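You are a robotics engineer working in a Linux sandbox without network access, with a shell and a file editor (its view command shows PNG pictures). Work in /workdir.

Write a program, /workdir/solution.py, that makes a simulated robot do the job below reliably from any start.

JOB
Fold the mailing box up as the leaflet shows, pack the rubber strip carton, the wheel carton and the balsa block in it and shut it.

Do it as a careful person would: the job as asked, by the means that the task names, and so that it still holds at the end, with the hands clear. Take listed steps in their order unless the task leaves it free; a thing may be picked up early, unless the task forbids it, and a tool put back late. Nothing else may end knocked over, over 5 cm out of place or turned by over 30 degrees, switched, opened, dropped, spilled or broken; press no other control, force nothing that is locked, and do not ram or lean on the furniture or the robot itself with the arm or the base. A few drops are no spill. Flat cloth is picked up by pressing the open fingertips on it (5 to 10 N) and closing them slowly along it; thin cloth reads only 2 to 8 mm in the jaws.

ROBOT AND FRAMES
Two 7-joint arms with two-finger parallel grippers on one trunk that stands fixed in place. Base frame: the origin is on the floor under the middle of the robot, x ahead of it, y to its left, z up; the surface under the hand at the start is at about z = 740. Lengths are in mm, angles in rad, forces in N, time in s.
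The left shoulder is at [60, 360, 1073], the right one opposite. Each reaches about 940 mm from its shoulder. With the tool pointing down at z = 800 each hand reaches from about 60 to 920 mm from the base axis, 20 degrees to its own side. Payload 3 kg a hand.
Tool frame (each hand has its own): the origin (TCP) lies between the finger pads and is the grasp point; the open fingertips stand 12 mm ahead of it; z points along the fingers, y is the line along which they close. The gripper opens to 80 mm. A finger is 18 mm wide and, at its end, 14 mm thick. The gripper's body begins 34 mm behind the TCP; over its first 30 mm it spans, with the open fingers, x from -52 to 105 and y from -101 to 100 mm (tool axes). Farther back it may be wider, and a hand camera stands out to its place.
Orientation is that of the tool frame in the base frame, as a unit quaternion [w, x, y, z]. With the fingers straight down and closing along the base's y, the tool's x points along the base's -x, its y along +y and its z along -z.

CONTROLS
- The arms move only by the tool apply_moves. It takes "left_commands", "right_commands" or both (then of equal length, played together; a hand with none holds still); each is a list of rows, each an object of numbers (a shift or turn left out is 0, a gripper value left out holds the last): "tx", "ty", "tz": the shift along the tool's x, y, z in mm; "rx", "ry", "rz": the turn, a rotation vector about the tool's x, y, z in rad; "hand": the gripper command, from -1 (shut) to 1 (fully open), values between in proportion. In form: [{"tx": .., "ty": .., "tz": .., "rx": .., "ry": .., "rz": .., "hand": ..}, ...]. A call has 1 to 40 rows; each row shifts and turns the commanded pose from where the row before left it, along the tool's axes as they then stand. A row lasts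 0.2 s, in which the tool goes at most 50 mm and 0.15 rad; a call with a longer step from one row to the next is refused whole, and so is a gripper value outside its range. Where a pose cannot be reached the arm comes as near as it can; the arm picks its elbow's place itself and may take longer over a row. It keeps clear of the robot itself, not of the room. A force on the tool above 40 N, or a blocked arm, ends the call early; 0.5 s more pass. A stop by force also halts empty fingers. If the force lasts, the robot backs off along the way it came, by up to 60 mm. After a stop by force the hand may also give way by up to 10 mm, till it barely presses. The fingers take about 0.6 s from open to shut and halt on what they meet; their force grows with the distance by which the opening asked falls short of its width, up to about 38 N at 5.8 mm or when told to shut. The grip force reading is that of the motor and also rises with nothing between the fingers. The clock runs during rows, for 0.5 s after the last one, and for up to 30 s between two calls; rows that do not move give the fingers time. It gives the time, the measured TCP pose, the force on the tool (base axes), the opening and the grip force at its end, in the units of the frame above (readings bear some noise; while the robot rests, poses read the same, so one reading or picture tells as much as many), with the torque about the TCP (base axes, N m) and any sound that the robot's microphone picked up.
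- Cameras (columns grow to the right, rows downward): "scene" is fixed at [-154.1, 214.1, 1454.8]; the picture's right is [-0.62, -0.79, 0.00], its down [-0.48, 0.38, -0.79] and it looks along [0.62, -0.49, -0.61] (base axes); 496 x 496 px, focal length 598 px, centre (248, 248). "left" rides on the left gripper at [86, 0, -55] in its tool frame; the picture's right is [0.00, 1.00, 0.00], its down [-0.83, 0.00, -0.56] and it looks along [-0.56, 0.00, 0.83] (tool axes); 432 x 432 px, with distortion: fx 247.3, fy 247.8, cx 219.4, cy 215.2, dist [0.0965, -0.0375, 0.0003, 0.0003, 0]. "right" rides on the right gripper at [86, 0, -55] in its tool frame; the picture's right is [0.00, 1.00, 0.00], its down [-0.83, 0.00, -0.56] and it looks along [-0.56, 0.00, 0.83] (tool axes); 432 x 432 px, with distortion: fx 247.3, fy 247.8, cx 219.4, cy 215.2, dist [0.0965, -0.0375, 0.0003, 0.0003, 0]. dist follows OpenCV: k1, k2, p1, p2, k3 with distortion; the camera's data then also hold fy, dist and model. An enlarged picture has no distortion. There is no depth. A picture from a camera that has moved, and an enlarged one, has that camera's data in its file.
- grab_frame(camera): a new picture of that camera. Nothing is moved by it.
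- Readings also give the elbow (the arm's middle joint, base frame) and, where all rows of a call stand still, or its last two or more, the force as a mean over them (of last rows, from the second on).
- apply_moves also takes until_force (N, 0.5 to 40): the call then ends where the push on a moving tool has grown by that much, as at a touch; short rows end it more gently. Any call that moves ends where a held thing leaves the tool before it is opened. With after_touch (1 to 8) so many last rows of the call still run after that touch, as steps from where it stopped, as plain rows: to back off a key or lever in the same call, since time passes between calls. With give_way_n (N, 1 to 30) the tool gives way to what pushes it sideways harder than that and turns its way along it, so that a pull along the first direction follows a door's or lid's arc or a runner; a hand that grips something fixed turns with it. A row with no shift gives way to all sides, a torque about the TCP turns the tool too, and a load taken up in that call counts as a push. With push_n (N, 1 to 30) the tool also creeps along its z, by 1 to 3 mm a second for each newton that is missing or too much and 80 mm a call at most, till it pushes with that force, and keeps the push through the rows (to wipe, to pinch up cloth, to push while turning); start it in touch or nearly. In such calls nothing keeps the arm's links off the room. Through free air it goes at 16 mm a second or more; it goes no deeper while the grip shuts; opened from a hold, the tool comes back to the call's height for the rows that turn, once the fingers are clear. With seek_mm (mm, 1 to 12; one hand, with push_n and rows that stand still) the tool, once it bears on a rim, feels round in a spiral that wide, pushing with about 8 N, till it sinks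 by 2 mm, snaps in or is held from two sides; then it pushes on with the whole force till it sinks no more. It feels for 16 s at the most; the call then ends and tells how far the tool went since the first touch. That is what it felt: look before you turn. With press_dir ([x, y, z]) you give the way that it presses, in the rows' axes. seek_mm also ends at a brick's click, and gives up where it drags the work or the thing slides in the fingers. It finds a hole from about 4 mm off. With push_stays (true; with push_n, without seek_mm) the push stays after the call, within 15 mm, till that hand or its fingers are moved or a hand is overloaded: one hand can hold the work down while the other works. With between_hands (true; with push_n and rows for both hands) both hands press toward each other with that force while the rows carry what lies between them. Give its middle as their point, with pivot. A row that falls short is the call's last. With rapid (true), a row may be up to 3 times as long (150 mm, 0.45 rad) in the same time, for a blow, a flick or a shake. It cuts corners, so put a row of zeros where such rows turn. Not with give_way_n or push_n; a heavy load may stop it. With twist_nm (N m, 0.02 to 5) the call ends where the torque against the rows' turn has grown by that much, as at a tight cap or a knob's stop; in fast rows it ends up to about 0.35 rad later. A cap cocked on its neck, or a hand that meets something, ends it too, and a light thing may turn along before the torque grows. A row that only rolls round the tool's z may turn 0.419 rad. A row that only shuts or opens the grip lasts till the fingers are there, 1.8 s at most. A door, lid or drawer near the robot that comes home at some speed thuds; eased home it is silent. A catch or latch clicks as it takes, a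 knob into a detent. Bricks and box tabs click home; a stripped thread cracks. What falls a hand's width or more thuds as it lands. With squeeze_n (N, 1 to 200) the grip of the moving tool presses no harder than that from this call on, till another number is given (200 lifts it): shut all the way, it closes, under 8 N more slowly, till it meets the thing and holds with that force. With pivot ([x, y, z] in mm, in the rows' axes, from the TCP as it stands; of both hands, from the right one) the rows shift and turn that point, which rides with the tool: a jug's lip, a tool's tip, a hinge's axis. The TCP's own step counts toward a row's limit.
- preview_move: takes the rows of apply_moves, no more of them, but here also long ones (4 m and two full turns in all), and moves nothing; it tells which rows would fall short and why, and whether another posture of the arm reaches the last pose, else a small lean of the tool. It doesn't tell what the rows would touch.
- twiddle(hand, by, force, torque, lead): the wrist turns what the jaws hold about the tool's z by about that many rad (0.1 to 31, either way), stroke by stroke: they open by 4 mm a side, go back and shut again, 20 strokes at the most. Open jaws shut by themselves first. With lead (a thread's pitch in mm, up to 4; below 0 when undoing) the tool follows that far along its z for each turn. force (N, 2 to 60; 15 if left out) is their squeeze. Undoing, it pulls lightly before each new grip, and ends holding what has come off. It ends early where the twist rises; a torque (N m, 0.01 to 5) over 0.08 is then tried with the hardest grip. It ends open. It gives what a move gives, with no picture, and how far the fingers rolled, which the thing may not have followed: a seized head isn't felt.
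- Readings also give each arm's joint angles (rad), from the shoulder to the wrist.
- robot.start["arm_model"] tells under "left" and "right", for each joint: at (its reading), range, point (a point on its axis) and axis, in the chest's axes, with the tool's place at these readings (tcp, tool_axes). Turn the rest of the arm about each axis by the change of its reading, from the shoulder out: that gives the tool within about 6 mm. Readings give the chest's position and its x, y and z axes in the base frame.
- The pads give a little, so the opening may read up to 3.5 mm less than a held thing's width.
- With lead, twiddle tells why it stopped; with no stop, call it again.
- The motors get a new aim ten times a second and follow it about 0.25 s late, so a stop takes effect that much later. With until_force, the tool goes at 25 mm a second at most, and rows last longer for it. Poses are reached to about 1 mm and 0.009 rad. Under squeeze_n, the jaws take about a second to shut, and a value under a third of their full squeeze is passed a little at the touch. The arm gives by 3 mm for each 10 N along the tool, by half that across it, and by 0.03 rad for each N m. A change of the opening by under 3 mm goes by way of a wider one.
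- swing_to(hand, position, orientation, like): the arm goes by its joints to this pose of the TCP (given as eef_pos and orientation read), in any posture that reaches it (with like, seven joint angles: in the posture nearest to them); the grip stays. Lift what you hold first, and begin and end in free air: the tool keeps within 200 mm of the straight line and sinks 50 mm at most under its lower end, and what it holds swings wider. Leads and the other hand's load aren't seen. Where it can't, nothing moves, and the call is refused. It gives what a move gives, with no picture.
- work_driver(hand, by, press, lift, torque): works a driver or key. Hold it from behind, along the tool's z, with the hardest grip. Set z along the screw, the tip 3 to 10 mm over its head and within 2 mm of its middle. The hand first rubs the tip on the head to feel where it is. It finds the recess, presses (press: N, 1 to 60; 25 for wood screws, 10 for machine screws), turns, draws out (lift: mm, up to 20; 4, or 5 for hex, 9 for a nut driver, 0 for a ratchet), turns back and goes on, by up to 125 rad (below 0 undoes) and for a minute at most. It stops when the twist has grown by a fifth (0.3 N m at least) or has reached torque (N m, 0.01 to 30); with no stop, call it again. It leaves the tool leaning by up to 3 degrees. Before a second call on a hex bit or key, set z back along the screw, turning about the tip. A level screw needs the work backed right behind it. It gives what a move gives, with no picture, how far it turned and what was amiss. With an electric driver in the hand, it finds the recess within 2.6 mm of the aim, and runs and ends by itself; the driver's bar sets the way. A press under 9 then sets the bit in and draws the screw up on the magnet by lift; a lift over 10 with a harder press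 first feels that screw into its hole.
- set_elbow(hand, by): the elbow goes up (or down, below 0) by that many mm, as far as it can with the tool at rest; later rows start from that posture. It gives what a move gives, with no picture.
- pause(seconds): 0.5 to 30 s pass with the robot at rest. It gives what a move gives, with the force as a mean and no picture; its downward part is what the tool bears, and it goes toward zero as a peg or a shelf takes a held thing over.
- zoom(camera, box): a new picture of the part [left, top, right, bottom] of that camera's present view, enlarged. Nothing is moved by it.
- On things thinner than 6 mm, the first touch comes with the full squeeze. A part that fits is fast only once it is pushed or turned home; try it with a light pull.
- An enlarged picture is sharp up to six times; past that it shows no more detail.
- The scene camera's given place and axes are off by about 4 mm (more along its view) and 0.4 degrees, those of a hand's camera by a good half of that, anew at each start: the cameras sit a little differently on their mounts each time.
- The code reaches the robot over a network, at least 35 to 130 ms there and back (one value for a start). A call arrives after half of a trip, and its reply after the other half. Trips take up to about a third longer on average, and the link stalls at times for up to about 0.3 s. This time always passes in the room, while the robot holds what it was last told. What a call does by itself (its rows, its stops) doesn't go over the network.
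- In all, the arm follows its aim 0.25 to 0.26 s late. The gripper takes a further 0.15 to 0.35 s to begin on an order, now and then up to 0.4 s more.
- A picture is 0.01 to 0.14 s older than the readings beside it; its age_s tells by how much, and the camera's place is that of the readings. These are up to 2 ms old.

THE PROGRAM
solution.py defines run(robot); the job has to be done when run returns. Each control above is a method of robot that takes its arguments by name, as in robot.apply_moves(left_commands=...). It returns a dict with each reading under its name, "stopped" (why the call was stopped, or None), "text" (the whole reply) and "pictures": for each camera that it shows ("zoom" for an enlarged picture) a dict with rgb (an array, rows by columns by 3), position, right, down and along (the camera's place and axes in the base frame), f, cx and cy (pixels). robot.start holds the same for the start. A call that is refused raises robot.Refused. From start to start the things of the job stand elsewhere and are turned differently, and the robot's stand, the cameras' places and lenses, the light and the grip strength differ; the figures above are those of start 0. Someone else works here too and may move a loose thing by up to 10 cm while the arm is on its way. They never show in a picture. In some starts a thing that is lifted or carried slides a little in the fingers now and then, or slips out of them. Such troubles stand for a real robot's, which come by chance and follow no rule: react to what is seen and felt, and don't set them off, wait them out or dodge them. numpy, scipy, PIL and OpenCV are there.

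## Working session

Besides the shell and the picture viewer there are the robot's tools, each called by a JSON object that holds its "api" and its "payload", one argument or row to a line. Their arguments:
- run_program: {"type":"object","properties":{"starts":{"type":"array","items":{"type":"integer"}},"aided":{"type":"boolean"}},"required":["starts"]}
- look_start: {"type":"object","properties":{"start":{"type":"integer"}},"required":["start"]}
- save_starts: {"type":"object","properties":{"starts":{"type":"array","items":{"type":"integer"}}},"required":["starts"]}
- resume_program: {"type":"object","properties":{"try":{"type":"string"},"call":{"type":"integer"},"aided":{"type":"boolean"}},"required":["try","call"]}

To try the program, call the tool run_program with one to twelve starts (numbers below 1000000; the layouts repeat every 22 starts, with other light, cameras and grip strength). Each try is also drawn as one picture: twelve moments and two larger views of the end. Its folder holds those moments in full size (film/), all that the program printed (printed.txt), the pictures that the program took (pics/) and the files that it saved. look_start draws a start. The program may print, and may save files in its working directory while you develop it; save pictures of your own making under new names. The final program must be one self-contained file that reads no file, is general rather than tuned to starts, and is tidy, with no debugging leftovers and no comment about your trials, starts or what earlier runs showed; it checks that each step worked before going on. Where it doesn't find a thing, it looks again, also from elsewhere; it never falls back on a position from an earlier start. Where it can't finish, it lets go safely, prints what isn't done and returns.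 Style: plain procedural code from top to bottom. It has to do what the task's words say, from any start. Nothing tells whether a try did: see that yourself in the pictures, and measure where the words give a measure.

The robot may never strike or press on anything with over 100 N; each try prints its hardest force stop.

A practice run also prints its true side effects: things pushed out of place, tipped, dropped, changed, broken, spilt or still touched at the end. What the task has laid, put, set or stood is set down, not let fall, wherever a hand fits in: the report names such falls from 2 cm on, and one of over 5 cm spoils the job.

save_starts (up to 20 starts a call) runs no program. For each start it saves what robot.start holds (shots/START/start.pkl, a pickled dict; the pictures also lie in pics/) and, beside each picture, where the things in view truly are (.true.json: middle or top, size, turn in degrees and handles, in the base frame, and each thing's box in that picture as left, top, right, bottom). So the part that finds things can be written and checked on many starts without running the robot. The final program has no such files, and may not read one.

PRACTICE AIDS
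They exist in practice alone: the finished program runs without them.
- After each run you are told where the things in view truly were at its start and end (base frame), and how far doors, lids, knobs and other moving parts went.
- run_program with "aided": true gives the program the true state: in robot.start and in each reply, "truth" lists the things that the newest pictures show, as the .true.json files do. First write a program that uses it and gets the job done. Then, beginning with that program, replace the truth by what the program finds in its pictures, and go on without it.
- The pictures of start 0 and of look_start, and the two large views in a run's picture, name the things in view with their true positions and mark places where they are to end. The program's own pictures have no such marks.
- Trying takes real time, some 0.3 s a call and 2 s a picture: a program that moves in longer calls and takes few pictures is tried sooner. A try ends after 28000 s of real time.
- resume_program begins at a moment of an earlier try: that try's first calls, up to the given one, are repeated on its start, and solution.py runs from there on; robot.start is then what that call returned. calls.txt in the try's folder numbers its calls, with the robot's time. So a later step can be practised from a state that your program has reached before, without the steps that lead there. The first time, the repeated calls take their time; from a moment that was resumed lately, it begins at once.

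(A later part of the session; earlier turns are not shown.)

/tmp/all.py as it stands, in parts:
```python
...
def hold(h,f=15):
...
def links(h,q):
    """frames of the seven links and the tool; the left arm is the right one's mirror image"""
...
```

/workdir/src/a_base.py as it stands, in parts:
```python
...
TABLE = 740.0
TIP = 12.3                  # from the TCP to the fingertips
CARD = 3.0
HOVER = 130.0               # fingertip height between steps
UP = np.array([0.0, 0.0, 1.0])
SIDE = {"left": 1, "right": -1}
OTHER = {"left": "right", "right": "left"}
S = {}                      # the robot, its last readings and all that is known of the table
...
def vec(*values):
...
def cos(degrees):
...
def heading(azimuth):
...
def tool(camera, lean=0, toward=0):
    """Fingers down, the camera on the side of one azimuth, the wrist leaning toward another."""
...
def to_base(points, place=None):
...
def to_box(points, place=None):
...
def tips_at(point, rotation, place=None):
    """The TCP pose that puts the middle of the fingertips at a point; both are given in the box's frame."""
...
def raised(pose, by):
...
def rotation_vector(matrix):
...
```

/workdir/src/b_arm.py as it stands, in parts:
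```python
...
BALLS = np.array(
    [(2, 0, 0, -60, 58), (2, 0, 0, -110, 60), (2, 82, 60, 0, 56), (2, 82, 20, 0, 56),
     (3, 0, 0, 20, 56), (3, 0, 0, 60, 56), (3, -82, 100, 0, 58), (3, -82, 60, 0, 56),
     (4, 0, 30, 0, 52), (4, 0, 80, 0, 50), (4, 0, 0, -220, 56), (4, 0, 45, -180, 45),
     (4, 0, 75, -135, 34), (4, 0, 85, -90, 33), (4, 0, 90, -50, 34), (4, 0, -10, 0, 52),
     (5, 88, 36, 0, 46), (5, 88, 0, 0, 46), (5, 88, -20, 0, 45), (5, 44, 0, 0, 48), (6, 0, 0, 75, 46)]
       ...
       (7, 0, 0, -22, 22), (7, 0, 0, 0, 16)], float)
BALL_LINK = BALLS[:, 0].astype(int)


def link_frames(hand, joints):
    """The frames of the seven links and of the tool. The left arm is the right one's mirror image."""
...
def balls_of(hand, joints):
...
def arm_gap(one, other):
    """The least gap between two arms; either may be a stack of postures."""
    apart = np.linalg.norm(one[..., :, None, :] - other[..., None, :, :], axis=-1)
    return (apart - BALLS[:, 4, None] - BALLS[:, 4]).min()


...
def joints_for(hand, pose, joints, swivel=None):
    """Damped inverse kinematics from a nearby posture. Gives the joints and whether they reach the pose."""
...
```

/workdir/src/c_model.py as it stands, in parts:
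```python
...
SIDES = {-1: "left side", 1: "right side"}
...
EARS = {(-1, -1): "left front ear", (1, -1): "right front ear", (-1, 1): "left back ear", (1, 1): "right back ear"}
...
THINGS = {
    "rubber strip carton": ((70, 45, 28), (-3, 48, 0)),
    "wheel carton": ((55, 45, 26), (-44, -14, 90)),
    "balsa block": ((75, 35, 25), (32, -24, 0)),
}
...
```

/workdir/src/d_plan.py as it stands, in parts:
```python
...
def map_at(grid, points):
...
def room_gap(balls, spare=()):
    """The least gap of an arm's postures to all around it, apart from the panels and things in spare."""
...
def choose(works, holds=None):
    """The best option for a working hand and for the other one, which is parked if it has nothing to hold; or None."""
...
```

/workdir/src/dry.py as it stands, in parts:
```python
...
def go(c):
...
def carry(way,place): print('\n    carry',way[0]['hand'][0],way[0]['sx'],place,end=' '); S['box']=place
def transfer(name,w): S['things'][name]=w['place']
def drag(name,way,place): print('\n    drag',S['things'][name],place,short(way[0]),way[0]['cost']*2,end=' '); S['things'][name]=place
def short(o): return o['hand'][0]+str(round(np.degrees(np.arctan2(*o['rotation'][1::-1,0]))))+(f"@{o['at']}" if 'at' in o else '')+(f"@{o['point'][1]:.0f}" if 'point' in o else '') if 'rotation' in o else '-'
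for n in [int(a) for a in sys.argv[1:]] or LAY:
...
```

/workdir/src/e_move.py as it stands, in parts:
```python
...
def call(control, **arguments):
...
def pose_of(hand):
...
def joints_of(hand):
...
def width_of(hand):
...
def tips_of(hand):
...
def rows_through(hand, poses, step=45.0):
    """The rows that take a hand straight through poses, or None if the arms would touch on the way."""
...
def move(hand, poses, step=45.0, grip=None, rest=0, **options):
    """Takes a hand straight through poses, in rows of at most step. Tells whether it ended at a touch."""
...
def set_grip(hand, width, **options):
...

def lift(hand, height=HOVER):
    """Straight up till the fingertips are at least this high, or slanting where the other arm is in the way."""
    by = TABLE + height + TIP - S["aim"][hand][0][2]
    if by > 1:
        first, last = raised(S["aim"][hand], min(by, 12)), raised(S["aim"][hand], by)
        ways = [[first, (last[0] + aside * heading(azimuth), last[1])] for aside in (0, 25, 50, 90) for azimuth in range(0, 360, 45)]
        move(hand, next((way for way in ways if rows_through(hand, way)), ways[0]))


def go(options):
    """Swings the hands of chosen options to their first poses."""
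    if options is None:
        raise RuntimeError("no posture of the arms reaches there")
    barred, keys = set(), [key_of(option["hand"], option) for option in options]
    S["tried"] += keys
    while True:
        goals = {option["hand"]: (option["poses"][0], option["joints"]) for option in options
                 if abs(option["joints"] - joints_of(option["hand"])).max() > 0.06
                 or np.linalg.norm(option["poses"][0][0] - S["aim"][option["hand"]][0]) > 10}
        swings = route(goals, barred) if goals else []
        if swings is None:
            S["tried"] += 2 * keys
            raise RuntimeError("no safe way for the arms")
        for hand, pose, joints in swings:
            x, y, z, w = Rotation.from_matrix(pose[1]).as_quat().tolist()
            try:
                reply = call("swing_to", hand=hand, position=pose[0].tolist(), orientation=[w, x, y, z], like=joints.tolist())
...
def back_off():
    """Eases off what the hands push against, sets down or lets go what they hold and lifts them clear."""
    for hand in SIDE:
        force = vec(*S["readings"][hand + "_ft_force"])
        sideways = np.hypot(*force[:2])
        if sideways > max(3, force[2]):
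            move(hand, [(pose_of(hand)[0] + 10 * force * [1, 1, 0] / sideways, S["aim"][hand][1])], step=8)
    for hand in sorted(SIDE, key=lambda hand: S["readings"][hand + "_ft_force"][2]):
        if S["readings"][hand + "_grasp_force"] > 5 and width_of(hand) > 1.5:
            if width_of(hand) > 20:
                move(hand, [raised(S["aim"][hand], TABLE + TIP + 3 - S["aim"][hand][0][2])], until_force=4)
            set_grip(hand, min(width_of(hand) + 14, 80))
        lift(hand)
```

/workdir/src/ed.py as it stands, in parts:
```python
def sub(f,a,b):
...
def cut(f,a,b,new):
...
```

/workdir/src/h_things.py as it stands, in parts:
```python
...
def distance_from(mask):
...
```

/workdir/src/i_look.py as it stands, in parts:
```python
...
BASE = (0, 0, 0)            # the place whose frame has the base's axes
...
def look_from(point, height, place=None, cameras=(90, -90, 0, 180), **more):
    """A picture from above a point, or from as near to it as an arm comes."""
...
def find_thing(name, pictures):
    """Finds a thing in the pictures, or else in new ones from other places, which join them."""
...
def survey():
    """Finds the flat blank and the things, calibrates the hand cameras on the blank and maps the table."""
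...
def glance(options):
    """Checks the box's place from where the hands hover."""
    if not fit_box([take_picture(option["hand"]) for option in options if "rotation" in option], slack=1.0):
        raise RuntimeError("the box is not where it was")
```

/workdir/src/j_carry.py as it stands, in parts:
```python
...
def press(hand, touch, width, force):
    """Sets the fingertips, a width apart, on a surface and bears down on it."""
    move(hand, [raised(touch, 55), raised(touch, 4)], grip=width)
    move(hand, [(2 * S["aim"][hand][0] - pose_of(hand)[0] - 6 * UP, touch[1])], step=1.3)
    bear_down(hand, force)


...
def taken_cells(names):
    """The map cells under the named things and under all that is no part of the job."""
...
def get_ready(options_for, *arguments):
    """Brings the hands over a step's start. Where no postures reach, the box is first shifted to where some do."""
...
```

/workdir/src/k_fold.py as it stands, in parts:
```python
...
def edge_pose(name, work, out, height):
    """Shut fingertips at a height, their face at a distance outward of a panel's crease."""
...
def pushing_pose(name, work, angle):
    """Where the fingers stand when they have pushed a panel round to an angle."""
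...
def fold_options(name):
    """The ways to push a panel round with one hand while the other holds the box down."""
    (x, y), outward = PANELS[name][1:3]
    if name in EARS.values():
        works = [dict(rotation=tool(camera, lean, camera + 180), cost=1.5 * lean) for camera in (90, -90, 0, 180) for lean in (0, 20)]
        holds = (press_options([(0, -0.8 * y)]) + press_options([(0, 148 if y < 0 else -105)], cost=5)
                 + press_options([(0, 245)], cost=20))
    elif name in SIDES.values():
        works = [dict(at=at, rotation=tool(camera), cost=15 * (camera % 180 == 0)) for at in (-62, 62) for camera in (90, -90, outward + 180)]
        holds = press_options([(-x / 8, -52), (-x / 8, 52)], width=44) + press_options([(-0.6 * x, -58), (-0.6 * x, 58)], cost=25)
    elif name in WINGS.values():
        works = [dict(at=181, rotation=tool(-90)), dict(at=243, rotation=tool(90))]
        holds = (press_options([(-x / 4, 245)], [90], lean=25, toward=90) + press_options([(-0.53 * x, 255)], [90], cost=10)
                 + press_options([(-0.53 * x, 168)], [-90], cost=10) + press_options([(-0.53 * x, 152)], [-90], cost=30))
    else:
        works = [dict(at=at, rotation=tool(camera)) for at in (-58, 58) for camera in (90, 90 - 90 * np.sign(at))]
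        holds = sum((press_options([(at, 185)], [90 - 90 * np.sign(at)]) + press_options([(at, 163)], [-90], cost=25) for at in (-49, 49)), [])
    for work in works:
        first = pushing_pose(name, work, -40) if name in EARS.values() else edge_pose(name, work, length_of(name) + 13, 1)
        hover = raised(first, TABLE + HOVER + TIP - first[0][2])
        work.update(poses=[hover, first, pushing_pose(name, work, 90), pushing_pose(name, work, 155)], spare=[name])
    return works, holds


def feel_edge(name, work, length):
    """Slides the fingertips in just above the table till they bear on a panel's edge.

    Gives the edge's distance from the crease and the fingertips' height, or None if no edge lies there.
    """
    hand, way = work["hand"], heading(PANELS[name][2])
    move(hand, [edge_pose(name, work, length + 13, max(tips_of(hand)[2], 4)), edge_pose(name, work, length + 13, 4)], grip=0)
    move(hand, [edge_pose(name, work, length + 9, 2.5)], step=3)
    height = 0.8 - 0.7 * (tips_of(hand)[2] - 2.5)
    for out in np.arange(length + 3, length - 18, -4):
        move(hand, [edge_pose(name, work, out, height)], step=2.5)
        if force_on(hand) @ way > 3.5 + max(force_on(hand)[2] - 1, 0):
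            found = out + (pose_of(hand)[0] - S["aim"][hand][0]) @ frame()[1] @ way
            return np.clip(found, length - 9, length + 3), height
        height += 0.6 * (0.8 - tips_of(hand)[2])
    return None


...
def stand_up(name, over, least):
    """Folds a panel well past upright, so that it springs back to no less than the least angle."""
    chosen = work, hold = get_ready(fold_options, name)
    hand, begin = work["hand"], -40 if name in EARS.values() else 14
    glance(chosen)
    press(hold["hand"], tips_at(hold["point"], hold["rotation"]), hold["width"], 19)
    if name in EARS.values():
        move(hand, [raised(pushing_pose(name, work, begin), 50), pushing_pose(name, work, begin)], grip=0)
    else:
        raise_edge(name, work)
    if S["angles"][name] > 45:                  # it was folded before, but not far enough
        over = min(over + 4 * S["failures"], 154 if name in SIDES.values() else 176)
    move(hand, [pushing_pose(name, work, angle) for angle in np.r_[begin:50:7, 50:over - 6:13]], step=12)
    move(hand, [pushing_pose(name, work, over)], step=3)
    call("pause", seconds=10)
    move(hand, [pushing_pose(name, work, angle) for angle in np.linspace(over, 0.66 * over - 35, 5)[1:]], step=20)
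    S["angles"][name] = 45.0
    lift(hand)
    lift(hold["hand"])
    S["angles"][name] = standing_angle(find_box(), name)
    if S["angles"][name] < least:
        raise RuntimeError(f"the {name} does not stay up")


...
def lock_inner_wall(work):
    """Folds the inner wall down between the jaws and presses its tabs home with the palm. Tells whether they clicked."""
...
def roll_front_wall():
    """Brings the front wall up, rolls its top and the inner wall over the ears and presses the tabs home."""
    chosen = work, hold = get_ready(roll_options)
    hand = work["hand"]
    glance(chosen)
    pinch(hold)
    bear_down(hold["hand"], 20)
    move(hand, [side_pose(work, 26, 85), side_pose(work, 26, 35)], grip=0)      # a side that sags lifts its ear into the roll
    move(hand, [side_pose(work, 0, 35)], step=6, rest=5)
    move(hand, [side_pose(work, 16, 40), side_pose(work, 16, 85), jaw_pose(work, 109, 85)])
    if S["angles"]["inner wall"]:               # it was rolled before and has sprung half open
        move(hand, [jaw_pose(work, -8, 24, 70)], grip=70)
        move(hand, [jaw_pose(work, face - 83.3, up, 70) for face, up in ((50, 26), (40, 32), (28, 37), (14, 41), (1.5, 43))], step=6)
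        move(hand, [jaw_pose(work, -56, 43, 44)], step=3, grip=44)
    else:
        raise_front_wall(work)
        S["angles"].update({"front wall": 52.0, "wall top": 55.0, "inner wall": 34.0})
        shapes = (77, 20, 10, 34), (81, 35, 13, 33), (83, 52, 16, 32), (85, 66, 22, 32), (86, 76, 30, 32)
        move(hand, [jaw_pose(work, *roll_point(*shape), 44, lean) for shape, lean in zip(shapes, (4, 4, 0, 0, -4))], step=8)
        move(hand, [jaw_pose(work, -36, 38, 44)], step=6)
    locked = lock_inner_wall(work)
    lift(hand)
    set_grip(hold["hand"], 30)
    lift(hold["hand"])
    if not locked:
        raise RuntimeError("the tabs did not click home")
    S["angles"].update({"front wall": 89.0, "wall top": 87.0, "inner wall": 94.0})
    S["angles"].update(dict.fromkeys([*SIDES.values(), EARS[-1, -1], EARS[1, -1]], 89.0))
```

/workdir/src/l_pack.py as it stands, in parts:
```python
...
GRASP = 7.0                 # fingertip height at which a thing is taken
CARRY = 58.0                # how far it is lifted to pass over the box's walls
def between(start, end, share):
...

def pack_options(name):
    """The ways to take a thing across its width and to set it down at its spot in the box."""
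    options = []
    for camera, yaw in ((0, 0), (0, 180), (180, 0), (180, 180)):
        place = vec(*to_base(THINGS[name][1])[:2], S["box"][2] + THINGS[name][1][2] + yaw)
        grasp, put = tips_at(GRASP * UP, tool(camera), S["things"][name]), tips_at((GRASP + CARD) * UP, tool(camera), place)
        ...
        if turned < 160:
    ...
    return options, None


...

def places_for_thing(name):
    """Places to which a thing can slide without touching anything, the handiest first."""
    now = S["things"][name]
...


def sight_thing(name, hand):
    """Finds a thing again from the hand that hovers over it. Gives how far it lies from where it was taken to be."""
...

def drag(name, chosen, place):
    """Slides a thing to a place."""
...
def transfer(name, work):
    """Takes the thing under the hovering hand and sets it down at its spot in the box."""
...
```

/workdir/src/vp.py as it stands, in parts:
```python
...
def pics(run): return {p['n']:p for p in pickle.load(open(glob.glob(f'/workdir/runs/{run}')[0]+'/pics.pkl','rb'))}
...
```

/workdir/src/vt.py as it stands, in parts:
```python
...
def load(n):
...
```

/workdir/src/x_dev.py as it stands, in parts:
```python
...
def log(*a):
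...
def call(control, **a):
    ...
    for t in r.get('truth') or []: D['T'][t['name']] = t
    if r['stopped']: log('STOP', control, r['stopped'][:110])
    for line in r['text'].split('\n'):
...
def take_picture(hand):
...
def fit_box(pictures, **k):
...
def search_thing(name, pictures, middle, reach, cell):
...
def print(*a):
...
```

```bash
cd /workdir/src; cp l_pack.py /tmp/l_pack_old.py; python3 - <<'E'
exec(open('ed.py').read())
cut('l_pack.py','def pack_options','def places_for_thing','''def has_finger_room(name, point, rotation, opening, free):
    """Whether the open fingers come down beside a thing without meeting anything else."""
    fingers = to_base([point + way * (opening / 2 + 8) * rotation[:, 1] for way in (1, -1)], S["things"][name])
    return map_at(free, fingers).min() > 12


def pack_options(name):
    """The ways to take a thing across its width and to set it down at its spot in the box."""
    options, width = [], THINGS[name][0][1]
    free = distance_from(taken_cells(set(S["things"]) - {name}))
    for camera, yaw in ((0, 0), (0, 180), (180, 0), (180, 180)):
        place = vec(*to_base(THINGS[name][1])[:2], S["box"][2] + THINGS[name][1][2] + yaw)
        grasp, put = tips_at(GRASP * UP, tool(camera), S["things"][name]), tips_at((GRASP + CARD) * UP, tool(camera), place)
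        way = [between(raised(grasp, CARRY), raised(put, CARRY - CARD), share) for share in (0, 0.33, 0.67, 1)]
        turned = np.degrees(np.linalg.norm(rotation_vector(grasp[1].T @ put[1])))
        if turned < 160 and has_finger_room(name, GRASP * UP, tool(camera), width + 10, free):
            options.append(dict(poses=[raised(grasp, HOVER), grasp, *way, put], point=GRASP * UP, rotation=tool(camera), across=width,
                                opening=width + 20, place=place, cost=turned / 10, spare=[name, "bottom"]))
    return options, None


def shift_options(name, place):
    """The ways to shift a thing just above the table. The hand may lean, and may hold it askew or by its ends."""
    options, free = [], distance_from(taken_cells(set(S["things"]) - {name}))
    for camera in range(0, 360, 15):
        askew, across = abs((camera + 45) % 90 - 45), THINGS[name][0][1 - round(camera / 90) % 2]
        for lean in (0, 20, 35):
            span = across / cos(askew) + (18 + lean / 2.5) * np.tan(np.radians(askew))
            rotation, opening = tool(camera, lean, camera + 180), min(span + 20, 80)
            point = (GRASP + lean / 12) * UP + lean / 5 * heading(camera)
            if askew < 40 and span < 72 and has_finger_room(name, point, rotation, opening, free):
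                grasp = tips_at(point, rotation, S["things"][name])
                hover = grasp[0] + HOVER * (UP - grasp[1][:, 2] * [1, 1, 0]), grasp[1]      # back along a lean, so that the fingers hide nothing
                options.append(dict(poses=[hover, raised(grasp, 28), grasp, tips_at(point, rotation, place)], point=point, rotation=rotation,
                                    across=across, opening=opening, place=place, cost=(lean + span) / 3 + askew, spare=[name]))
    return options, None


''')
cut('l_pack.py','def sight_thing',None,'''def plan_for(name):
    """A way to pack a thing or, where an upright hand cannot take it, a way to shift it to where one can. Or None."""
    chosen, here = choose(*pack_options(name)), S["things"][name]
    for place in places_for_thing(name) if chosen is None and not is_in_box(here) else []:
        S["things"][name] = place
        suits = choose(*pack_options(name))
        S["things"][name] = here
        chosen = suits and choose(*shift_options(name, place))
        if chosen:
            break
    return chosen


def is_in_box(place):
    return (abs(to_box(vec(*place[:2], 0))[:2]) < [80, 66]).all()


def sight_thing(name, hand):
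    """Finds a thing again from the hand that hovers over it. Tells whether it lies about where it was taken to be."""
    before = S["things"][name]
    place = search_thing(name, [take_picture(hand)], before, 160, 2)
    if place is None:
        find_thing(name, [look_from(before[:2], 440, BASE)])
        return False
    place[2] = before[2] + (place[2] - before[2] + 90) % 180 - 90
    S["things"][name] = place
    return np.linalg.norm(place - before) < 20


def take(name, work):
    """Closes the hovering hand on a thing. Gives the pose in which it holds it."""
    hand, grasp = work["hand"], tips_at(work["point"], work["rotation"], S["things"][name])
    move(hand, [raised(grasp, 28)], grip=work["opening"])
    if move(hand, [grasp], step=5, until_force=5):
        raise RuntimeError(f"the fingers met something beside the {name}")
    set_grip(hand, 0)
    if not work["across"] - 5 < width_of(hand) < work["opening"] - 5:
        raise RuntimeError(f"the {name} is not between the fingers")
    return grasp


def bring(name, hand, poses):
    """Carries a held thing through poses. Should it slip out, it is looked for under the hand."""
    try:
        move(hand, poses, step=24)
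    finally:
        S["things"][name] = vec(*pose_of(hand)[0][:2], S["things"][name][2])
    if width_of(hand) < 20:
        raise RuntimeError(f"the {name} has slipped out")


def set_down(hand, pose, opening):
    move(hand, [raised(pose, -5)], step=3, until_force=3)
    set_grip(hand, opening)
    lift(hand)


def put_in_box(name, work, grasp):
    """Lifts a held thing over the wall and sets it down at its spot; if that is not free, it goes back to where it lay."""
    hand, (over, put) = work["hand"], work["poses"][-2:]
    bring(name, hand, [raised(grasp, CARRY), over])
    if move(hand, [raised(put, 14)], step=5, until_force=8):
        bring(name, hand, [over, raised(grasp, CARRY), raised(grasp, 14)])
        set_down(hand, grasp, work["opening"])
        raise RuntimeError(f"the {name} does not go into its place")
    set_down(hand, put, work["across"] + 6)
    seen = search_thing(name, [take_picture(hand)], work["place"], 110, 2)
    if seen is None or not is_in_box(seen):
        raise RuntimeError(f"the {name} is not to be seen in the box")


def pack(name):
    """Packs a thing. One that an upright hand cannot take where it lies is first shifted to a handier place."""
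    for _ in range(6):
        chosen = plan_for(name)
        if chosen is None and is_in_box(S["things"][name]):
            break
        if chosen:
            go(chosen)
        work = (chosen or get_ready(pack_options, name))[0]
        if sight_thing(name, work["hand"]):
            grasp = take(name, work)
            if is_in_box(work["place"]):
                put_in_box(name, work, grasp)
                break
            bring(name, work["hand"], [raised(grasp, 6), raised(work["poses"][-1], 6)])
            set_down(work["hand"], work["poses"][-1], work["opening"])
    else:
        raise RuntimeError(f"the {name} does not stay where it is seen")
    del S["things"][name]
    S["packed"].append(name)
''')
sub('c_model.py','(-3, 48, 0)','(-3, 43, 0)'); sub('c_model.py','(-44, -14, 90)','(-44, -18, 90)')
# arm margins
sub('b_arm.py','''BALL_LINK = BALLS[:, 0].astype(int)
''','''BALL_LINK = BALLS[:, 0].astype(int)
# How far two balls of different arms must be apart; the robot itself keeps a margin round the links.
BALLS_APART = BALLS[:, 4, None] + BALLS[:, 4] + 22 * (np.minimum.outer(BALL_LINK, BALL_LINK) < 6)
''')
sub('b_arm.py','return (apart - BALLS[:, 4, None] - BALLS[:, 4]).min()','return (apart - BALLS_APART).min()')
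cut('e_move.py','def lift(','def go(','''def lift(hand, height=HOVER):
    """Straight up till the fingertips are at least this high, or slanting where an arm is in the way."""
    by = TABLE + height + TIP - S["aim"][hand][0][2]
    if by < 1:
        return
    first, last = raised(S["aim"][hand], min(by, 12)), raised(S["aim"][hand], by)
    for aside, azimuth in [(0, 0)] + [(aside, azimuth) for aside in (25, 50, 90) for azimuth in range(0, 360, 45)]:
        way = [first, (last[0] + aside * heading(azimuth), last[1])]
        rows = rows_through(hand, way)
        if rows and "fall short" not in call("preview_move", **{hand + "_commands": rows})["text"]:
            move(hand, way)
            return
    raise RuntimeError(f"the {hand} hand has no way up")


def lift_both(first, height=HOVER):
    """Lifts one hand and then the other, or the other way round where the second is in the first one's way."""
    try:
        lift(first, height)
    except RuntimeError:
        lift(OTHER[first], height)
        lift(first, height)
    lift(OTHER[first], height)


''')
cut('e_move.py','''    for hand in sorted(SIDE, key=lambda hand: S["readings"][hand + "_ft_force"][2]):''',None,'''    hands = sorted(SIDE, key=lambda hand: S["readings"][hand + "_ft_force"][2])
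    for hand in hands:
        if S["readings"][hand + "_grasp_force"] > 5 and width_of(hand) > 1.5:
            if width_of(hand) > 20:
                move(hand, [raised(S["aim"][hand], TABLE + TIP + 3 - S["aim"][hand][0][2])], step=5, until_force=4)
            set_grip(hand, min(width_of(hand) + 14, 80), squeeze_n=200)
    lift_both(hands[0])
''')
sub('k_fold.py','''    lift(hand)
    lift(hold["hand"])
    S["angles"][name] = standing''','''    lift_both(hand)
    S["angles"][name] = standing''')
cut('k_fold.py','    locked = lock_inner_wall(work)',None,'''    if not lock_inner_wall(work):
        raise RuntimeError("the tabs did not click home")
    S["angles"].update({"front wall": 89.0, "wall top": 87.0, "inner wall": 94.0})
    S["angles"].update(dict.fromkeys([*SIDES.values(), EARS[-1, -1], EARS[1, -1]], 89.0))
    set_grip(hold["hand"], 30)
    lift_both(hand)
''')
sub('k_fold.py','''    chosen = work, hold = get_ready(roll_options)
''','''    if S["angles"]["inner wall"] > 90:
        return
    chosen = work, hold = get_ready(roll_options)
''')
sub('k_fold.py','''    move(hand, [edge_pose(name, work, length + 13, max(tips_of(hand)[2], 4)), edge_pose(name, work, length + 13, 4)], grip=0)''',
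'''    above = max(tips_of(hand)[2], 4)
    move(hand, [edge_pose(name, work, length + 13, height) for height in (above, min(above, 14), 4)], grip=0)''')
sub('k_fold.py','work.update(poses=[hover, first, pushing_pose(name, work, 90), pushing_pose(name, work, 155)], spare=[name])','work.update(poses=[hover, first] + [pushing_pose(name, work, angle) for angle in (50, 90, 125, 160)], spare=[name])')
sub('j_carry.py','[raised(touch, 55), raised(touch, 4)]','[raised(touch, 55), raised(touch, 14), raised(touch, 4)]')
sub('i_look.py','''    """Checks the box's place from where the hands hover."""
    if not fit_box([take_picture(option["hand"]) for option in options if "rotation" in option], slack=1.0):''',
'''    """Checks the box's place from where the hands hover. In a repeated step the box has just been found from above."""
    if not fit_box([take_picture(option["hand"]) for option in options if "rotation" in option], slack=1.0) and not S["failures"]:''')
sub('x_dev.py','''    if r['stopped']: log(''','''    if 'out of reach' in r['text'] or 'fall short' in r['text']: log('SHORT', [l for l in r['text'].split('\\n') if 'out of reach' in l or 'fall short' in l][0][:200])
    if r['stopped']: log(''')
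s=open('dry.py').read()
s=s.replace("def transfer(name,w): S['things'][name]=w['place']\n","def sight_thing(*a): return True\ndef set_down(*a): pass\ndef put_in_box(*a): pass\ndef take(name,w): S['w']=w; return w['poses'][1]\n")
s=s[:s.index("def drag(")]+"def bring(name,hand,poses): w=S['w']; print('\\n    shift',S['things'][name],w['place'],short(w),'lean %.0f'%np.degrees(np.arccos(-w['rotation'][2,2])),end=' '); S['things'][name]=w['place']\n"+s[s.index("def short("):]
open('dry.py','w').write(s)
E
nproc; time sh dry.sh "14 15 17 1 0 2 3 4 5 6 8" "19 20 21 7 13 9 10 11 12 16 18" > /tmp/dry.txt; grep -v "^$" /tmp/dry.txt | grep "==\|FAIL\|shift\|carry\|Error" | cut -c1-105
```

```text
2
== 14 [584. 175.  35.] ls r-90@-62 l90@52 | 
    carry l -1 [525. 150.  20.] rs l180@62 r-90@-58 | lfe r-90 l90@148 | rfe r0 l90@148 | lbe r-90 l90@24
    shift [860.  87. 169.] [740. 102. 169.] l-165@-2 lean 35 ru | 
    shift [805. -58. -33.] [700. -28. -33.] r0@0 lean 35 wh | ba | 
    FAIL crease the left wing None 
    carry l -1 [585.  75.  40.] rw l90@243 r-90@152 | cf l0@58 r180@185 | sl l90@125 r-90@25 | 28 s
== 15 [576. 118.  67.] ls r-90@-62 l90@52 | rs l90@62 r-90@-52 | lfe r90 l90@148 | rfe l180 r90@245 | lbe
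    carry l -1 [510. 105.   0.] fw r180@-25 l90@50 | 
    shift [838. -14. 171.] [718. -74. 171.] r-180@0 lean 35 ru | 
    shift [832. 123. -59.] [742. 123. -59.] l90@7 lean 35 wh | ba | 
    FAIL crease the left wing None 
    carry l -1 [540.  60.  30.] rw l90@243 r-90@152 | 
    carry l -1 [570.  15.  40.] cf l0@58 r180@185 | sl l90@125 r-90@25 | 34 s
== 17 [615. 152.  84.] ls r90@62 l-90@-58 | rs l90@62 r-90@-58 | lfe r-90 l90@245 | 
    carry l -1 [525. 120.   0.] rfe r-90 l90@148 | lbe l90 r-90@-60 | rbe l90 r-90@-60 | fw r180@-25 l90@
    FAIL pack the rubber strip carton [898. 109. 123.] wh | 
    shift [818. -98. -44.] [ 743. -128.  -44.] r0@0 lean 20 ba | 
    FAIL crease the left wing None 
    carry l -1 [540.  60.  30.] rw l90@243 r-90@152 | 
    carry l -1 [570.  15.  40.] cf l0@58 r180@185 | sl l90@125 r-90@25 | 43 s
== 1 [621.  83.  15.] ls r-90@-62 l90@52 | rs l180@62 r-90@-58 | lfe r-90 l90@148 | rfe r0 l90@148 | lbe 
    carry l -1 [570.  45.   0.] rbe l90 r-90@-60 | fw r0@25 l90@50 | 
    shift [818. -62.  15.] [ 728. -107.   15.] r0@0 lean 20 ru | 
    shift [ 897. -212.  -26.] [ 732. -107.  -26.] r0@0 lean 35 wh | ba | 
    carry l -1 [630. -15.  70.] lw r90@243 l-90@152 | rw l90@243 r-90@152 | cf r180@-58 l0@185 | 
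    carry l -1 [600.   0.  30.] sl l90@125 r-90@25 | 27 s
== 0 [ 507. -232.   -5.] ls l90@62 r-90@-52 | 
    carry l -1 [ 435. -240.  -20.] rs r-90@-62 l90@52 | 
    carry l -1 [ 480. -255.    0.] lfe r-180 l90@148 | rfe r180 l90@148 | lbe l90 r-90@-60 | 
    carry l -1 [ 420. -255.    0.] rbe l90 r-90@-60 | 
    carry l -1 [ 405. -240.   20.] fw r0@25 l90@50 | ru | wh | ba | 
    carry l -1 [ 420. -270.  -10.] lw l90@243 r-90@152 | 
    carry l -1 [ 420. -285.   10.] rw l90@243 r-90@152 | cf l0@58 r180@185 | sl l90@125 r-90@25 | 20 s
== 2 [524. 206.  15.] ls r-90@-62 l90@52 | rs l90@62 r-90@-52 | lfe r-90 l90@148 | rfe r180 l90@148 | lbe
    shift [699. -30. 109.] [639. -60. 109.] r90@0 lean 0 ru | wh | ba | 
    carry l -1 [495. -75.   0.] lw l90@243 r-90@152 | rw l90@243 r-90@152 | cf l180@-58 r0@185 | 
    carry l -1 [480. -30.   0.] sl l90@-125 r-90@-25 | 16 s
== 3 [547.  98.  34.] rs l90@62 r-90@-52 | 
    carry l 1 [495. 165.   0.] ls r-90@-62 l90@52 | lfe r90 l90@148 | rfe r-90 l90@148 | lbe r-90 l90@245
    carry l -1 [495. -60.   0.] lw l90@243 r-90@152 | rw l90@243 r-90@152 | cf l180@-58 r0@185 | 
    carry l -1 [495. -15.   0.] sl l90@125 r-90@25 | 16 s
== 4 [ 387. -299.    9.] rs l90@62 r-90@-52 | 
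    carry r 1 [ 405. -300.  -10.] ls l90@62 r-90@-52 | 
    carry l -1 [ 420. -285.   30.] lfe r-180 l90@148 | 
    carry l -1 [ 405. -300.    0.] rfe r180 l90@148 | lbe l90 r-90@-60 | rbe l90 r-90@-60 | fw r0@25 l90@
    shift [ 345. -527.  -77.] [ 375. -497.  -77.] r-180@0 lean 20 wh | ba | lw l90@243 r-90@152 | rw l90@
    carry r 1 [ 375. -330.    0.] cf l180@-58 r0@185 | sl l-90@125 r-90@25 | 18 s
== 5 [510. 196. -17.] ls l90@62 r-90@-52 | rs r180@-62 l90@58 | lfe r90 l90@148 | rfe r-90 l90@148 | lbe 
    carry l -1 [465. 150.   0.] rbe l90 r-90@-60 | fw r180@-25 l90@50 | ru | wh | ba | 
    carry l 1 [465. -90.   0.] lw l90@243 r-90@152 | rw l90@243 r-90@152 | cf l180@-58 r0@185 | 
    carry l -1 [465.   0.   0.] sl l90@125 r-90@25 | 17 s
== 6 [ 459. -314.    6.] 
    FAIL fold up the left side None 
    carry l -1 [ 375. -330.    0.] rs r-90@-62 l90@58 | 
    carry r 1 [ 405. -300.   20.] lfe r-180 l90@148 | rfe r180 l90@148 | 
    carry l -1 [ 405. -330.    0.] lbe l90 r-90@-60 | rbe r-90 l90@245 | fw r0@25 l90@50 | ru | 
    shift [ 324. -628. -174.] [ 354. -658. -174.] r0@0 lean 20 wh | ba | lw l90@243 r-90@152 | rw l90@243
== 8 [570. 191.  15.] ls r-90@-62 l90@52 | rs l90@62 r-90@-52 | lfe r-90 l90@148 | 
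    carry l -1 [510. 120.   0.] rfe r-90 l90@148 | lbe l90 r-90@-60 | rbe l90 r-90@-60 | fw r180@-25 l90@
    carry l -1 [510. -60.   0.] lw l90@243 r-90@152 | 
    carry l -1 [ 510. -105.    0.] rw l90@243 r-90@152 | cf l180@-58 r0@185 | 
    carry l -1 [510. -60.   0.] sl l90@125 r-90@25 | 18 s
== 19 [595.  86.  78.] ls r-90@-62 l90@58 | rs l90@62 r-90@-52 | lfe r180 l90@148 | rfe l0 r-90@245 | lbe
    carry l -1 [555.  60.   0.] fw r0@25 l90@50 | 
    shift [860. 123.  51.] [740. 138.  51.] l-15@-2 lean 35 ru | 
    shift [ 892. -113. -139.] [ 727.  -83. -139.] r150@3 lean 35 wh | ba | lw l90@243 r-90@152 | 
    carry l -1 [570.  45.  20.] rw l90@243 r-90@152 | 
    carry l -1 [570.  30.  40.] cf l0@58 r180@185 | sl l-90@125 r-90@25 | 19 s
== 20 [ 564. -282.    1.] ls l90@62 r-90@-52 | 
    carry l -1 [ 480. -210.   30.] rs l90@62 r-90@-52 | lfe r180 l90@148 | rfe r-90 l90@148 | lbe r-90 l9
    shift [ 636. -536. -111.] [ 591. -476. -111.] r-90@0 lean 0 ru | wh | ba | 
    carry l -1 [ 480. -270.    0.] lw l90@243 r-90@152 | rw l90@243 r-90@152 | cf l180@-58 r0@185 | sl l9
== 21 [531. 131.  30.] ls r-90@-62 l90@52 | rs l180@62 r-90@-58 | lfe r-90 l90@148 | rfe r180 l90@148 | l
    carry l -1 [510.  90.  30.] rbe l90 r-90@-60 | fw r180@-25 l90@50 | 
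    FAIL pack the rubber strip carton [ 876.  113. -149.] 
    shift [803. -33. 125.] [713.  57. 125.] r-90@-4 lean 20 wh | ba | 
    carry l -1 [660. -60.  60.] lw r90@243 l-90@152 | rw l90@243 r-90@152 | cf l0@58 r180@185 | 
    carry l -1 [645. -60.  40.] sl l90@-125 r-90@-25 | 37 s
== 7 [571.  80.  27.] ls r-90@-62 l90@52 | rs l90@62 r-90@-52 | lfe r-90 l90@148 | rfe r180 l90@148 | lbe
    shift [846. -42. 134.] [771.  18. 134.] r-90@-4 lean 20 wh | ba | 
    FAIL crease the left wing None 
    carry l -1 [615. -15.  30.] rw l90@243 r-90@152 | 
    carry l -1 [570.  15.  40.] cf l0@58 r180@185 | sl l90@125 r-90@25 | 32 s
== 13 [544. 217.  75.] ls r-90@-62 l90@58 | rs l90@62 r-90@-52 | lfe r180 l90@148 | 
    carry l -1 [540. 135.  20.] rfe r0 l90@148 | lbe l90 r-90@-60 | rbe l90 r-90@-60 | fw r180@-25 l90@50
    shift [865. 116. 153.] [745. 131. 153.] l-180@0 lean 20 ru | 
    shift [782.  15.  27.] [692.  15.  27.] l-90@-4 lean 20 wh | ba | 
    FAIL crease the left wing None 
    carry l -1 [600.  60.  40.] rw l90@243 r-90@152 | cf l0@58 r180@185 | sl l90@125 r-90@25 | 26 s
== 9 [555. 170.  -6.] ls r-90@-62 l90@52 | 
    carry r -1 [435. 165. -30.] rs r-90@-62 l90@52 | lfe r90 l90@148 | rfe r90 l90@148 | lbe l90 r-90@-60
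    carry l 1 [420. -75. -10.] lw l90@243 r-90@152 | 
    carry l -1 [ 435. -150.   10.] rw l90@243 r-90@152 | 
    carry l -1 [ 435. -135.  -10.] cf l180@-58 r0@185 | 
    carry l -1 [420. -45. -10.] sl l90@125 r-90@25 | 22 s
== 10 [ 545. -247.    6.] ls l90@62 r-90@-52 | 
    carry l -1 [ 435. -255.   20.] rs l90@62 r-90@-52 | lfe r-180 l90@148 | rfe r-90 l90@148 | lbe l-90 r
    carry l -1 [ 435. -210.   30.] fw r180@-25 l90@50 | ru | wh | ba | lw l90@243 r-90@152 | 
    carry l -1 [ 435. -270.    0.] rw l90@243 r-90@152 | cf l180@-58 r0@185 | sl l90@-125 r-90@-25 | 13 s
== 11 [481. 175.  -1.] ls r-90@-62 l90@52 | 
    carry r -1 [420. 165.  20.] rs l90@62 r-90@-52 | 
    carry l 1 [405. 210.  20.] lfe r-90 l90@60 | rfe r-90 l90@60 | 
    carry l 1 [405. 180. -30.] lbe l-90 r-90@-60 | rbe r-90 l90@245 | 
    carry l 1 [405. 195.  20.] fw r180@-25 l90@50 | ru | wh | ba | 
    carry l 1 [420. -75. -10.] lw l90@243 r-90@152 | 
    carry l -1 [ 435. -105.   10.] rw l90@243 r-90@152 | 
    carry l -1 [420. -90. -10.] cf l180@-58 r0@185 | 
    carry l -1 [405.   0. -20.] sl l90@-125 r-90@-25 | 30 s
== 12 [ 489. -255.   20.] rs l90@62 r-90@-52 | 
    carry r 1 [ 435. -270.    0.] ls l90@62 r-90@-52 | lfe r-180 l90@148 | rfe r-90 l90@148 | lbe l90 r-9
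    carry l -1 [ 435. -315.  -10.] cf l180@-58 r0@185 | sl l90@-125 r-90@-25 | 12 s
== 16 [522. 160.  37.] ls r-90@-62 l90@52 | rs l90@62 r-90@-52 | lfe r-90 l90@148 | rfe r0 l90@148 | lbe 
    shift [ 836.  184. -172.] [ 761.  199. -172.] l-180@0 lean 20 ru | wh | ba | 
    FAIL crease the left wing None 
    carry l -1 [600.  60.  40.] rw l90@243 r-90@152 | cf l0@58 r180@185 | 
    carry l -1 [585.  90.  20.] sl l90@-125 r-90@-25 | 24 s
== 18 [ 481. -321.  -12.] ls l90@62 r-90@-52 | rs r-90@-62 l90@52 | lfe r-180 l90@148 | rfe r0 l90@148 | 
    carry l -1 [ 420. -255.  -10.] rw l90@243 r-90@152 | cf l180@-58 r0@185 | sl l90@125 r-90@25 | 11 s
real	4m17.201s
user	8m13.774s
sys	0m0.465s
```

```bash
cd /workdir/src; python3 - <<'E' > /tmp/probe.py
exec(open('/workdir/src/vp.py').read())
J=[]
for run in sorted(glob.glob('/workdir/runs/067_*')):
    for n,p in pics(run.split('/')[-1]).items():
        b={h:balls_of(h,p['joints'][h]) for h in SIDE}
        g=np.linalg.norm(b['left'][:,None]-b['right'][None],axis=-1)-BALLS[:,4,None]-BALLS[:,4]
        q=np.r_[p['joints']['left'],p['joints']['right']]
        if g.min()<70 and all(abs(q-o).max()>0.9 for o in J) and max(b[h][-1,0] for h in SIDE)<680: J.append(q)
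sys.stderr.write(str(len(J))+'\n')
print('PAIRS=',np.round(J[:26],3).tolist())
print('''
import re
def raw(a,b): return np.linalg.norm(a[:,None]-b[None],axis=-1)-BALLS[:,4,None]-BALLS[:,4]
def _run(robot):
    global BALLS_APART
    BALLS_APART=BALLS[:,4,None]+BALLS[:,4]
    S.update(robot=robot, readings=dict(robot.start), clicks=0, box=None, things={}, packed=[], tried=[],failures=0,
             angles=dict.fromkeys(PANELS, 0.0), mounts={hand: np.zeros(6) for hand in SIDE}, clutter=[(275, np.zeros(MAP_SHAPE))])
    S["aim"] = {hand: pose_of(hand) for hand in SIDE}
    survey(); D['verbose']=False; out=[]
    for q in PAIRS:
        opts=[]
        for h,j in zip(SIDE,(vec(*q[:7]),vec(*q[7:]))):
            F=link_frames(h,j)[7]; opts.append(dict(hand=h,joints=j,poses=[(F[:3,3],F[:3,:3])]))
        if min(room_gap(balls_of(o['hand'],o['joints'])[None]) for o in opts)<20: continue
        try: go(opts)
        except RuntimeError: continue
        for h in SIDE:
            still=balls_of(OTHER[h],joints_of(OTHER[h])); P,R=pose_of(h)
            for d in [UP,-UP]+[heading(a) for a in range(0,360,60)]:
                j=joints_of(h); path=[]
                for k in range(1,31):
                    j,ok=joints_for(h,(P+4*k*d,R),j); path.append(j)
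                    if not ok or raw(balls_of(h,j),still).min()<-25: break
                if raw(balls_of(h,j),still).min()>25: continue
                t=4*d@R
                txt=call('preview_move',**{h+'_commands':[dict(tx=t[0],ty=t[1],tz=t[2])]*len(path)})['text']
                m=re.search(r'\\(row (\\d+): the arm would meet the other',txt)
                if m or 'fall short' not in txt: out.append((h,path,joints_of(OTHER[h]),int(m[1]) if m else None))
    pickle.dump(out,open('probe.pkl','wb')); print(len(out))
''')
E
./mkd /tmp/probe.py
```

```text
10
```

{"api": "run_program", "payload": {
  "starts": [5],
  "aided": true
}}

```text
start 5: the program ran to its end; ended at 108 s after 77 calls; force stops 0; side effects: none; picture: runs/069_start5/film.png
truly, at the start (base frame, mm): mailing box middle [510.0, 196.0, 741.0], turned -17.0 degrees; rubber strip carton middle [663.0, -158.0, 754.0], turned 25.0 degrees; mailing box inside top [510.0, 198.0, 743.0], turned -17.0 degrees; wheel carton middle [496.0, -127.0, 753.0], turned -176.0 degrees; balsa block middle [625.0, -51.0, 752.0], turned 170.0 degrees; mailing box back wall middle [539.0, 294.0, 741.0], turned to -0.0 degrees (shut 90.0, open 0.0); mailing box right back ear middle [653.0, 259.0, 741.0], turned to 0.0 degrees (shut 90.0, open 0.0); mailing box lid middle [567.0, 386.0, 741.0], turned to 0.0 degrees (shut 90.0, open 0.0); mailing box right lid wing middle [672.0, 357.0, 741.0], turned to 0.0 degrees (shut 90.0, open 0.0); mailing box right side middle [624.0, 162.0, 741.0], turned to 0.0 degrees (shut 90.0, open 0.0); polishing cloth middle [493.0, -311.0, 754.0], its own corners [[381.0, -238.0, 755.0], [408.0, -325.0, 741.0], [607.0, -332.0, 741.0], [552.0,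 -223.0, 741.0]], 38% lying open; mailing box left back ear middle [425.0, 327.0, 741.0], turned to 0.0 degrees (shut 90.0, open 0.0); mailing box left lid wing middle [463.0, 420.0, 741.0], turned to 0.0 degrees (shut 90.0, open 0.0); mailing box lid flap middle [593.0, 474.0, 741.0], turned to 0.0 degrees (shut 90.0, open 0.0); mailing box left side middle [396.0, 231.0, 741.0], turned to 0.0 degrees (shut 90.0, open 0.0); mailing box front wall middle [480.0, 99.0, 741.0], turned to -0.0 degrees (shut 90.0, open 0.0)
truly, at the end (base frame, mm): mailing box middle [510.0, 196.0, 741.0], turned -17.0 degrees; rubber strip carton middle [663.0, -158.0, 754.0], turned 25.0 degrees; mailing box inside top [510.0, 198.0, 743.0], turned -17.0 degrees; wheel carton middle [496.0, -127.0, 753.0], turned -176.0 degrees; balsa block middle [625.0, -51.0, 752.0], turned 170.0 degrees; mailing box inner wall middle [465.0, 50.0, 741.0], turned to 0.0 degrees (shut 90.0, open 0.0); mailing box right front ear middle [594.0, 62.0, 741.0], turned to -0.0 degrees (shut 90.0, open 0.0); mailing box wall top middle [473.0, 74.0, 741.0], turned to -0.0 degrees (shut 90.0, open 0.0); mailing box front wall middle [480.0, 99.0, 741.0], turned to -0.0 degrees (shut 90.0, open 0.0); polishing cloth middle [493.0, -311.0, 754.0], its own corners [[381.0, -238.0, 755.0], [408.0, -325.0, 741.0], [607.0, -332.0, 741.0], [552.0, -223.0, 741.0]], 38% lying open; grey sock middle [795.0, -366.0, 749.0], its own corners (two of the hem, then the upper outer ends) [[688.0, -267.0, 750.0], [757.0, -420.0, 750.0], [932.0, -431.0, 750.0], [932.0, -374.0, 752.0]], the middle of its top edge [772.0, -349.0, 746.0], 100% lying open; mailing box right side middle [624.0, 162.0, 741.0], turned to 0.0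 degrees (shut 90.0, open 0.0); wooden tray middle [805.0, -395.0, 755.0], turned -90.0 degrees; mailing box left front ear middle [366.0, 131.0, 741.0], turned to -0.0 degrees (shut 90.0, open 0.0); mailing box left side middle [396.0, 231.0, 741.0], turned to 0.0 degrees (shut 90.0, open 0.0); grey sock middle [795.0, -498.0, 749.0], its own corners (two of the hem, then the upper outer ends) [[688.0, -399.0, 750.0], [757.0, -552.0, 750.0], [932.0, -563.0, 750.0], [932.0, -506.0, 752.0]], the middle of its top edge [772.0, -481.0, 746.0], 100% lying open
truly, parts that move: mailing box back wall turns from 90 (shut) to 0 (open) degrees: -0 at the start, -0 to -0 on the way, -0 at the end; mailing box right back ear turns from 90 (shut) to 0 (open) degrees: 0 at the start, 0 to 0 on the way, 0 at the end; mailing box lid turns from 90 (shut) to 0 (open) degrees: 0 at the start, 0 to 0 on the way, 0 at the end; mailing box right lid wing turns from 90 (shut) to 0 (open) degrees: 0 at the start, 0 to 0 on the way, 0 at the end; mailing box right side turns from 90 (shut) to 0 (open) degrees: 0 at the start, 0 to 0 on the way, 0 at the end; mailing box left back ear turns from 90 (shut) to 0 (open) degrees: 0 at the start, 0 to 0 on the way, 0 at the end; mailing box left lid wing turns from 90 (shut) to 0 (open) degrees: 0 at the start, 0 to 0 on the way, 0 at the end; mailing box lid flap turns from 90 (shut) to 0 (open) degrees: 0 at the start, 0 to 0 on the way, 0 at the end
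[77] 38
t 107.5
```

```bash
cd /workdir/src; cat > /tmp/an.py <<'E'
exec(open('/workdir/src/vp.py').read())
def raw(a,b): return np.linalg.norm(a[:,None]-b[None],axis=-1)-BALLS[:,4,None]-BALLS[:,4]
for h,path,oj,k in pickle.load(open('/workdir/runs/069_start5/probe.pkl','rb')):
    still=balls_of(OTHER[h],oj); G=[raw(balls_of(h,j),still) for j in path]
    if k: g=G[k-1]
    else: g=min(G,key=np.min)
    o=[]
    for f in np.argsort(g.ravel()):
        i,j=np.unravel_index(f,g.shape); key=tuple(sorted((BALL_LINK[i],BALL_LINK[j])))
        if key not in [x[0] for x in o]: o.append((key,f"{g[i,j]:.0f} {BALLS[i,:4].astype(int)}{BALLS[j,:4].astype(int)}"))
        if len(o)==2: break
    print(h[0],k,' | '.join(x[1] for x in o).replace('  ',' ').replace('  ',' '))
E
python3 /tmp/an.py
```

```text
l None -27 [ 7 0 -81 -59][ 7 -38 0 -60] | -8 [ 7 0 -81 -80][ 6 0 0 75]
l None -4 [ 7 0 -81 -59][ 7 0 -81 -59] | 21 [ 4 0 80 0][ 5 88 0 0]
r 23 -10 [ 7 0 -81 -59][ 7 -38 0 -60] | 2 [ 5 88 0 0][ 4 0 80 0]
r None -5 [ 7 0 -81 -59][ 7 0 -81 -59] | 17 [ 5 88 0 0][ 4 0 80 0]
l None -1 [ 7 0 81 -59][ 7 0 81 -59] | 65 [ 7 0 81 -80][ 6 0 0 75]
l None -27 [ 7 0 16 -80][ 7 0 81 -80] | -12 [ 7 0 81 -80][ 6 0 0 75]
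l None 12 [ 7 -38 0 -60][ 7 -38 0 -60] | 27 [ 4 0 80 0][ 5 88 0 0]
r None -1 [ 7 0 81 -59][ 7 0 81 -59] | 66 [ 6 0 0 75][ 7 0 81 -80]
r None -28 [ 7 0 81 -80][ 7 0 16 -80] | -12 [ 6 0 0 75][ 7 0 81 -80]
r None 12 [ 7 -38 0 -60][ 7 -38 0 -60] | 15 [ 5 88 0 0][ 4 0 80 0]
l None -25 [ 7 0 -49 -59][ 7 0 -81 -59] | -2 [ 6 0 0 75][ 7 0 -81 -80]
l None -0 [ 7 0 -81 -80][ 7 0 -81 -80] | 29 [ 4 0 80 0][ 5 88 0 0]
r 19 -11 [ 7 0 -81 -59][ 7 0 -81 -59] | -1 [ 5 88 0 0][ 4 0 80 0]
r None 0 [ 7 0 -81 -80][ 7 0 -81 -80] | 18 [ 5 88 0 0][ 4 0 80 0]
l None -26 [ 7 0 -49 -80][ 7 0 -49 -80] | -16 [ 4 0 80 0][ 5 88 0 0]
l None 21 [ 7 0 -81 -80][ 7 0 -81 -80] | 34 [ 4 0 80 0][ 5 88 0 0]
r 22 -5 [ 7 0 -81 -80][ 7 0 -49 -80] | -1 [ 5 88 0 0][ 4 0 80 0]
r None 8 [ 7 0 -81 -59][ 7 0 -81 -59] | 33 [ 5 88 0 0][ 4 0 80 0]
l 15 -1 [ 5 88 0 0][ 4 0 80 0] | 9 [ 7 0 81 -59][ 7 0 81 -59]
l 15 -10 [ 7 0 81 -59][ 7 0 81 -59] | -2 [ 5 88 0 0][ 4 0 80 0]
r 29 -23 [ 4 0 80 0][ 5 44 0 0] | -16 [ 4 0 80 0][ 4 0 -10 0]
r None -28 [ 7 0 81 -59][ 7 -38 0 -60] | -2 [ 7 0 81 -80][ 6 0 0 75]
l None -26 [ 7 0 -81 -80][ 7 0 -49 -80] | 2 [ 7 0 -81 -80][ 6 0 0 75]
l 24 1 [ 5 88 0 0][ 4 0 80 0] | 10 [ 7 0 -49 -59][ 7 -38 0 -60]
r None -2 [ 7 -38 0 -60][ 7 -38 0 -60] | 0 [ 6 0 0 75][ 6 0 0 75]
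r None -26 [ 7 0 -49 -80][ 7 0 -81 -80] | 1 [ 6 0 0 75][ 7 0 -81 -80]
l 21 -3 [ 5 88 0 0][ 4 0 80 0] | 16 [ 7 0 81 -59][ 7 0 81 -59]
l 14 -6 [ 5 88 36 0][ 4 0 90 -50] | 25 [ 6 0 0 75][ 4 0 80 0]
r 20 -13 [ 4 0 80 0][ 5 88 0 0] | 5 [ 7 86 0 -58][ 7 0 81 -59]
r None -14 [ 7 0 81 -59][ 7 0 81 -59] | 2 [ 4 0 80 0][ 5 88 0 0]
l 29 7 [ 7 86 0 -58][ 4 0 80 0] | 67 [ 7 86 0 -58][ 5 44 0 0]
l None -26 [ 7 86 0 -58][ 7 0 49 -59] | 7 [ 6 0 0 75][ 7 0 81 -80]
l 25 0 [ 5 88 0 0][ 4 0 80 0] | 3 [ 7 0 -81 -59][ 7 86 0 -58]
l None -26 [ 7 86 0 -58][ 7 86 0 -58] | 17 [ 5 88 0 0][ 4 0 80 0]
r None 9 [ 4 0 80 0][ 7 86 0 -58] | 67 [ 5 44 0 0][ 7 86 0 -58]
r 25 -2 [ 4 0 80 0][ 5 88 0 0] | 3 [ 7 86 0 -58][ 7 0 -81 -59]
r None -27 [ 7 86 0 -58][ 7 86 0 -58] | 27 [ 4 0 80 0][ 5 88 0 0]
r None -26 [ 7 0 49 -59][ 7 86 0 -58] | 6 [ 7 0 81 -80][ 6 0 0 75]
```

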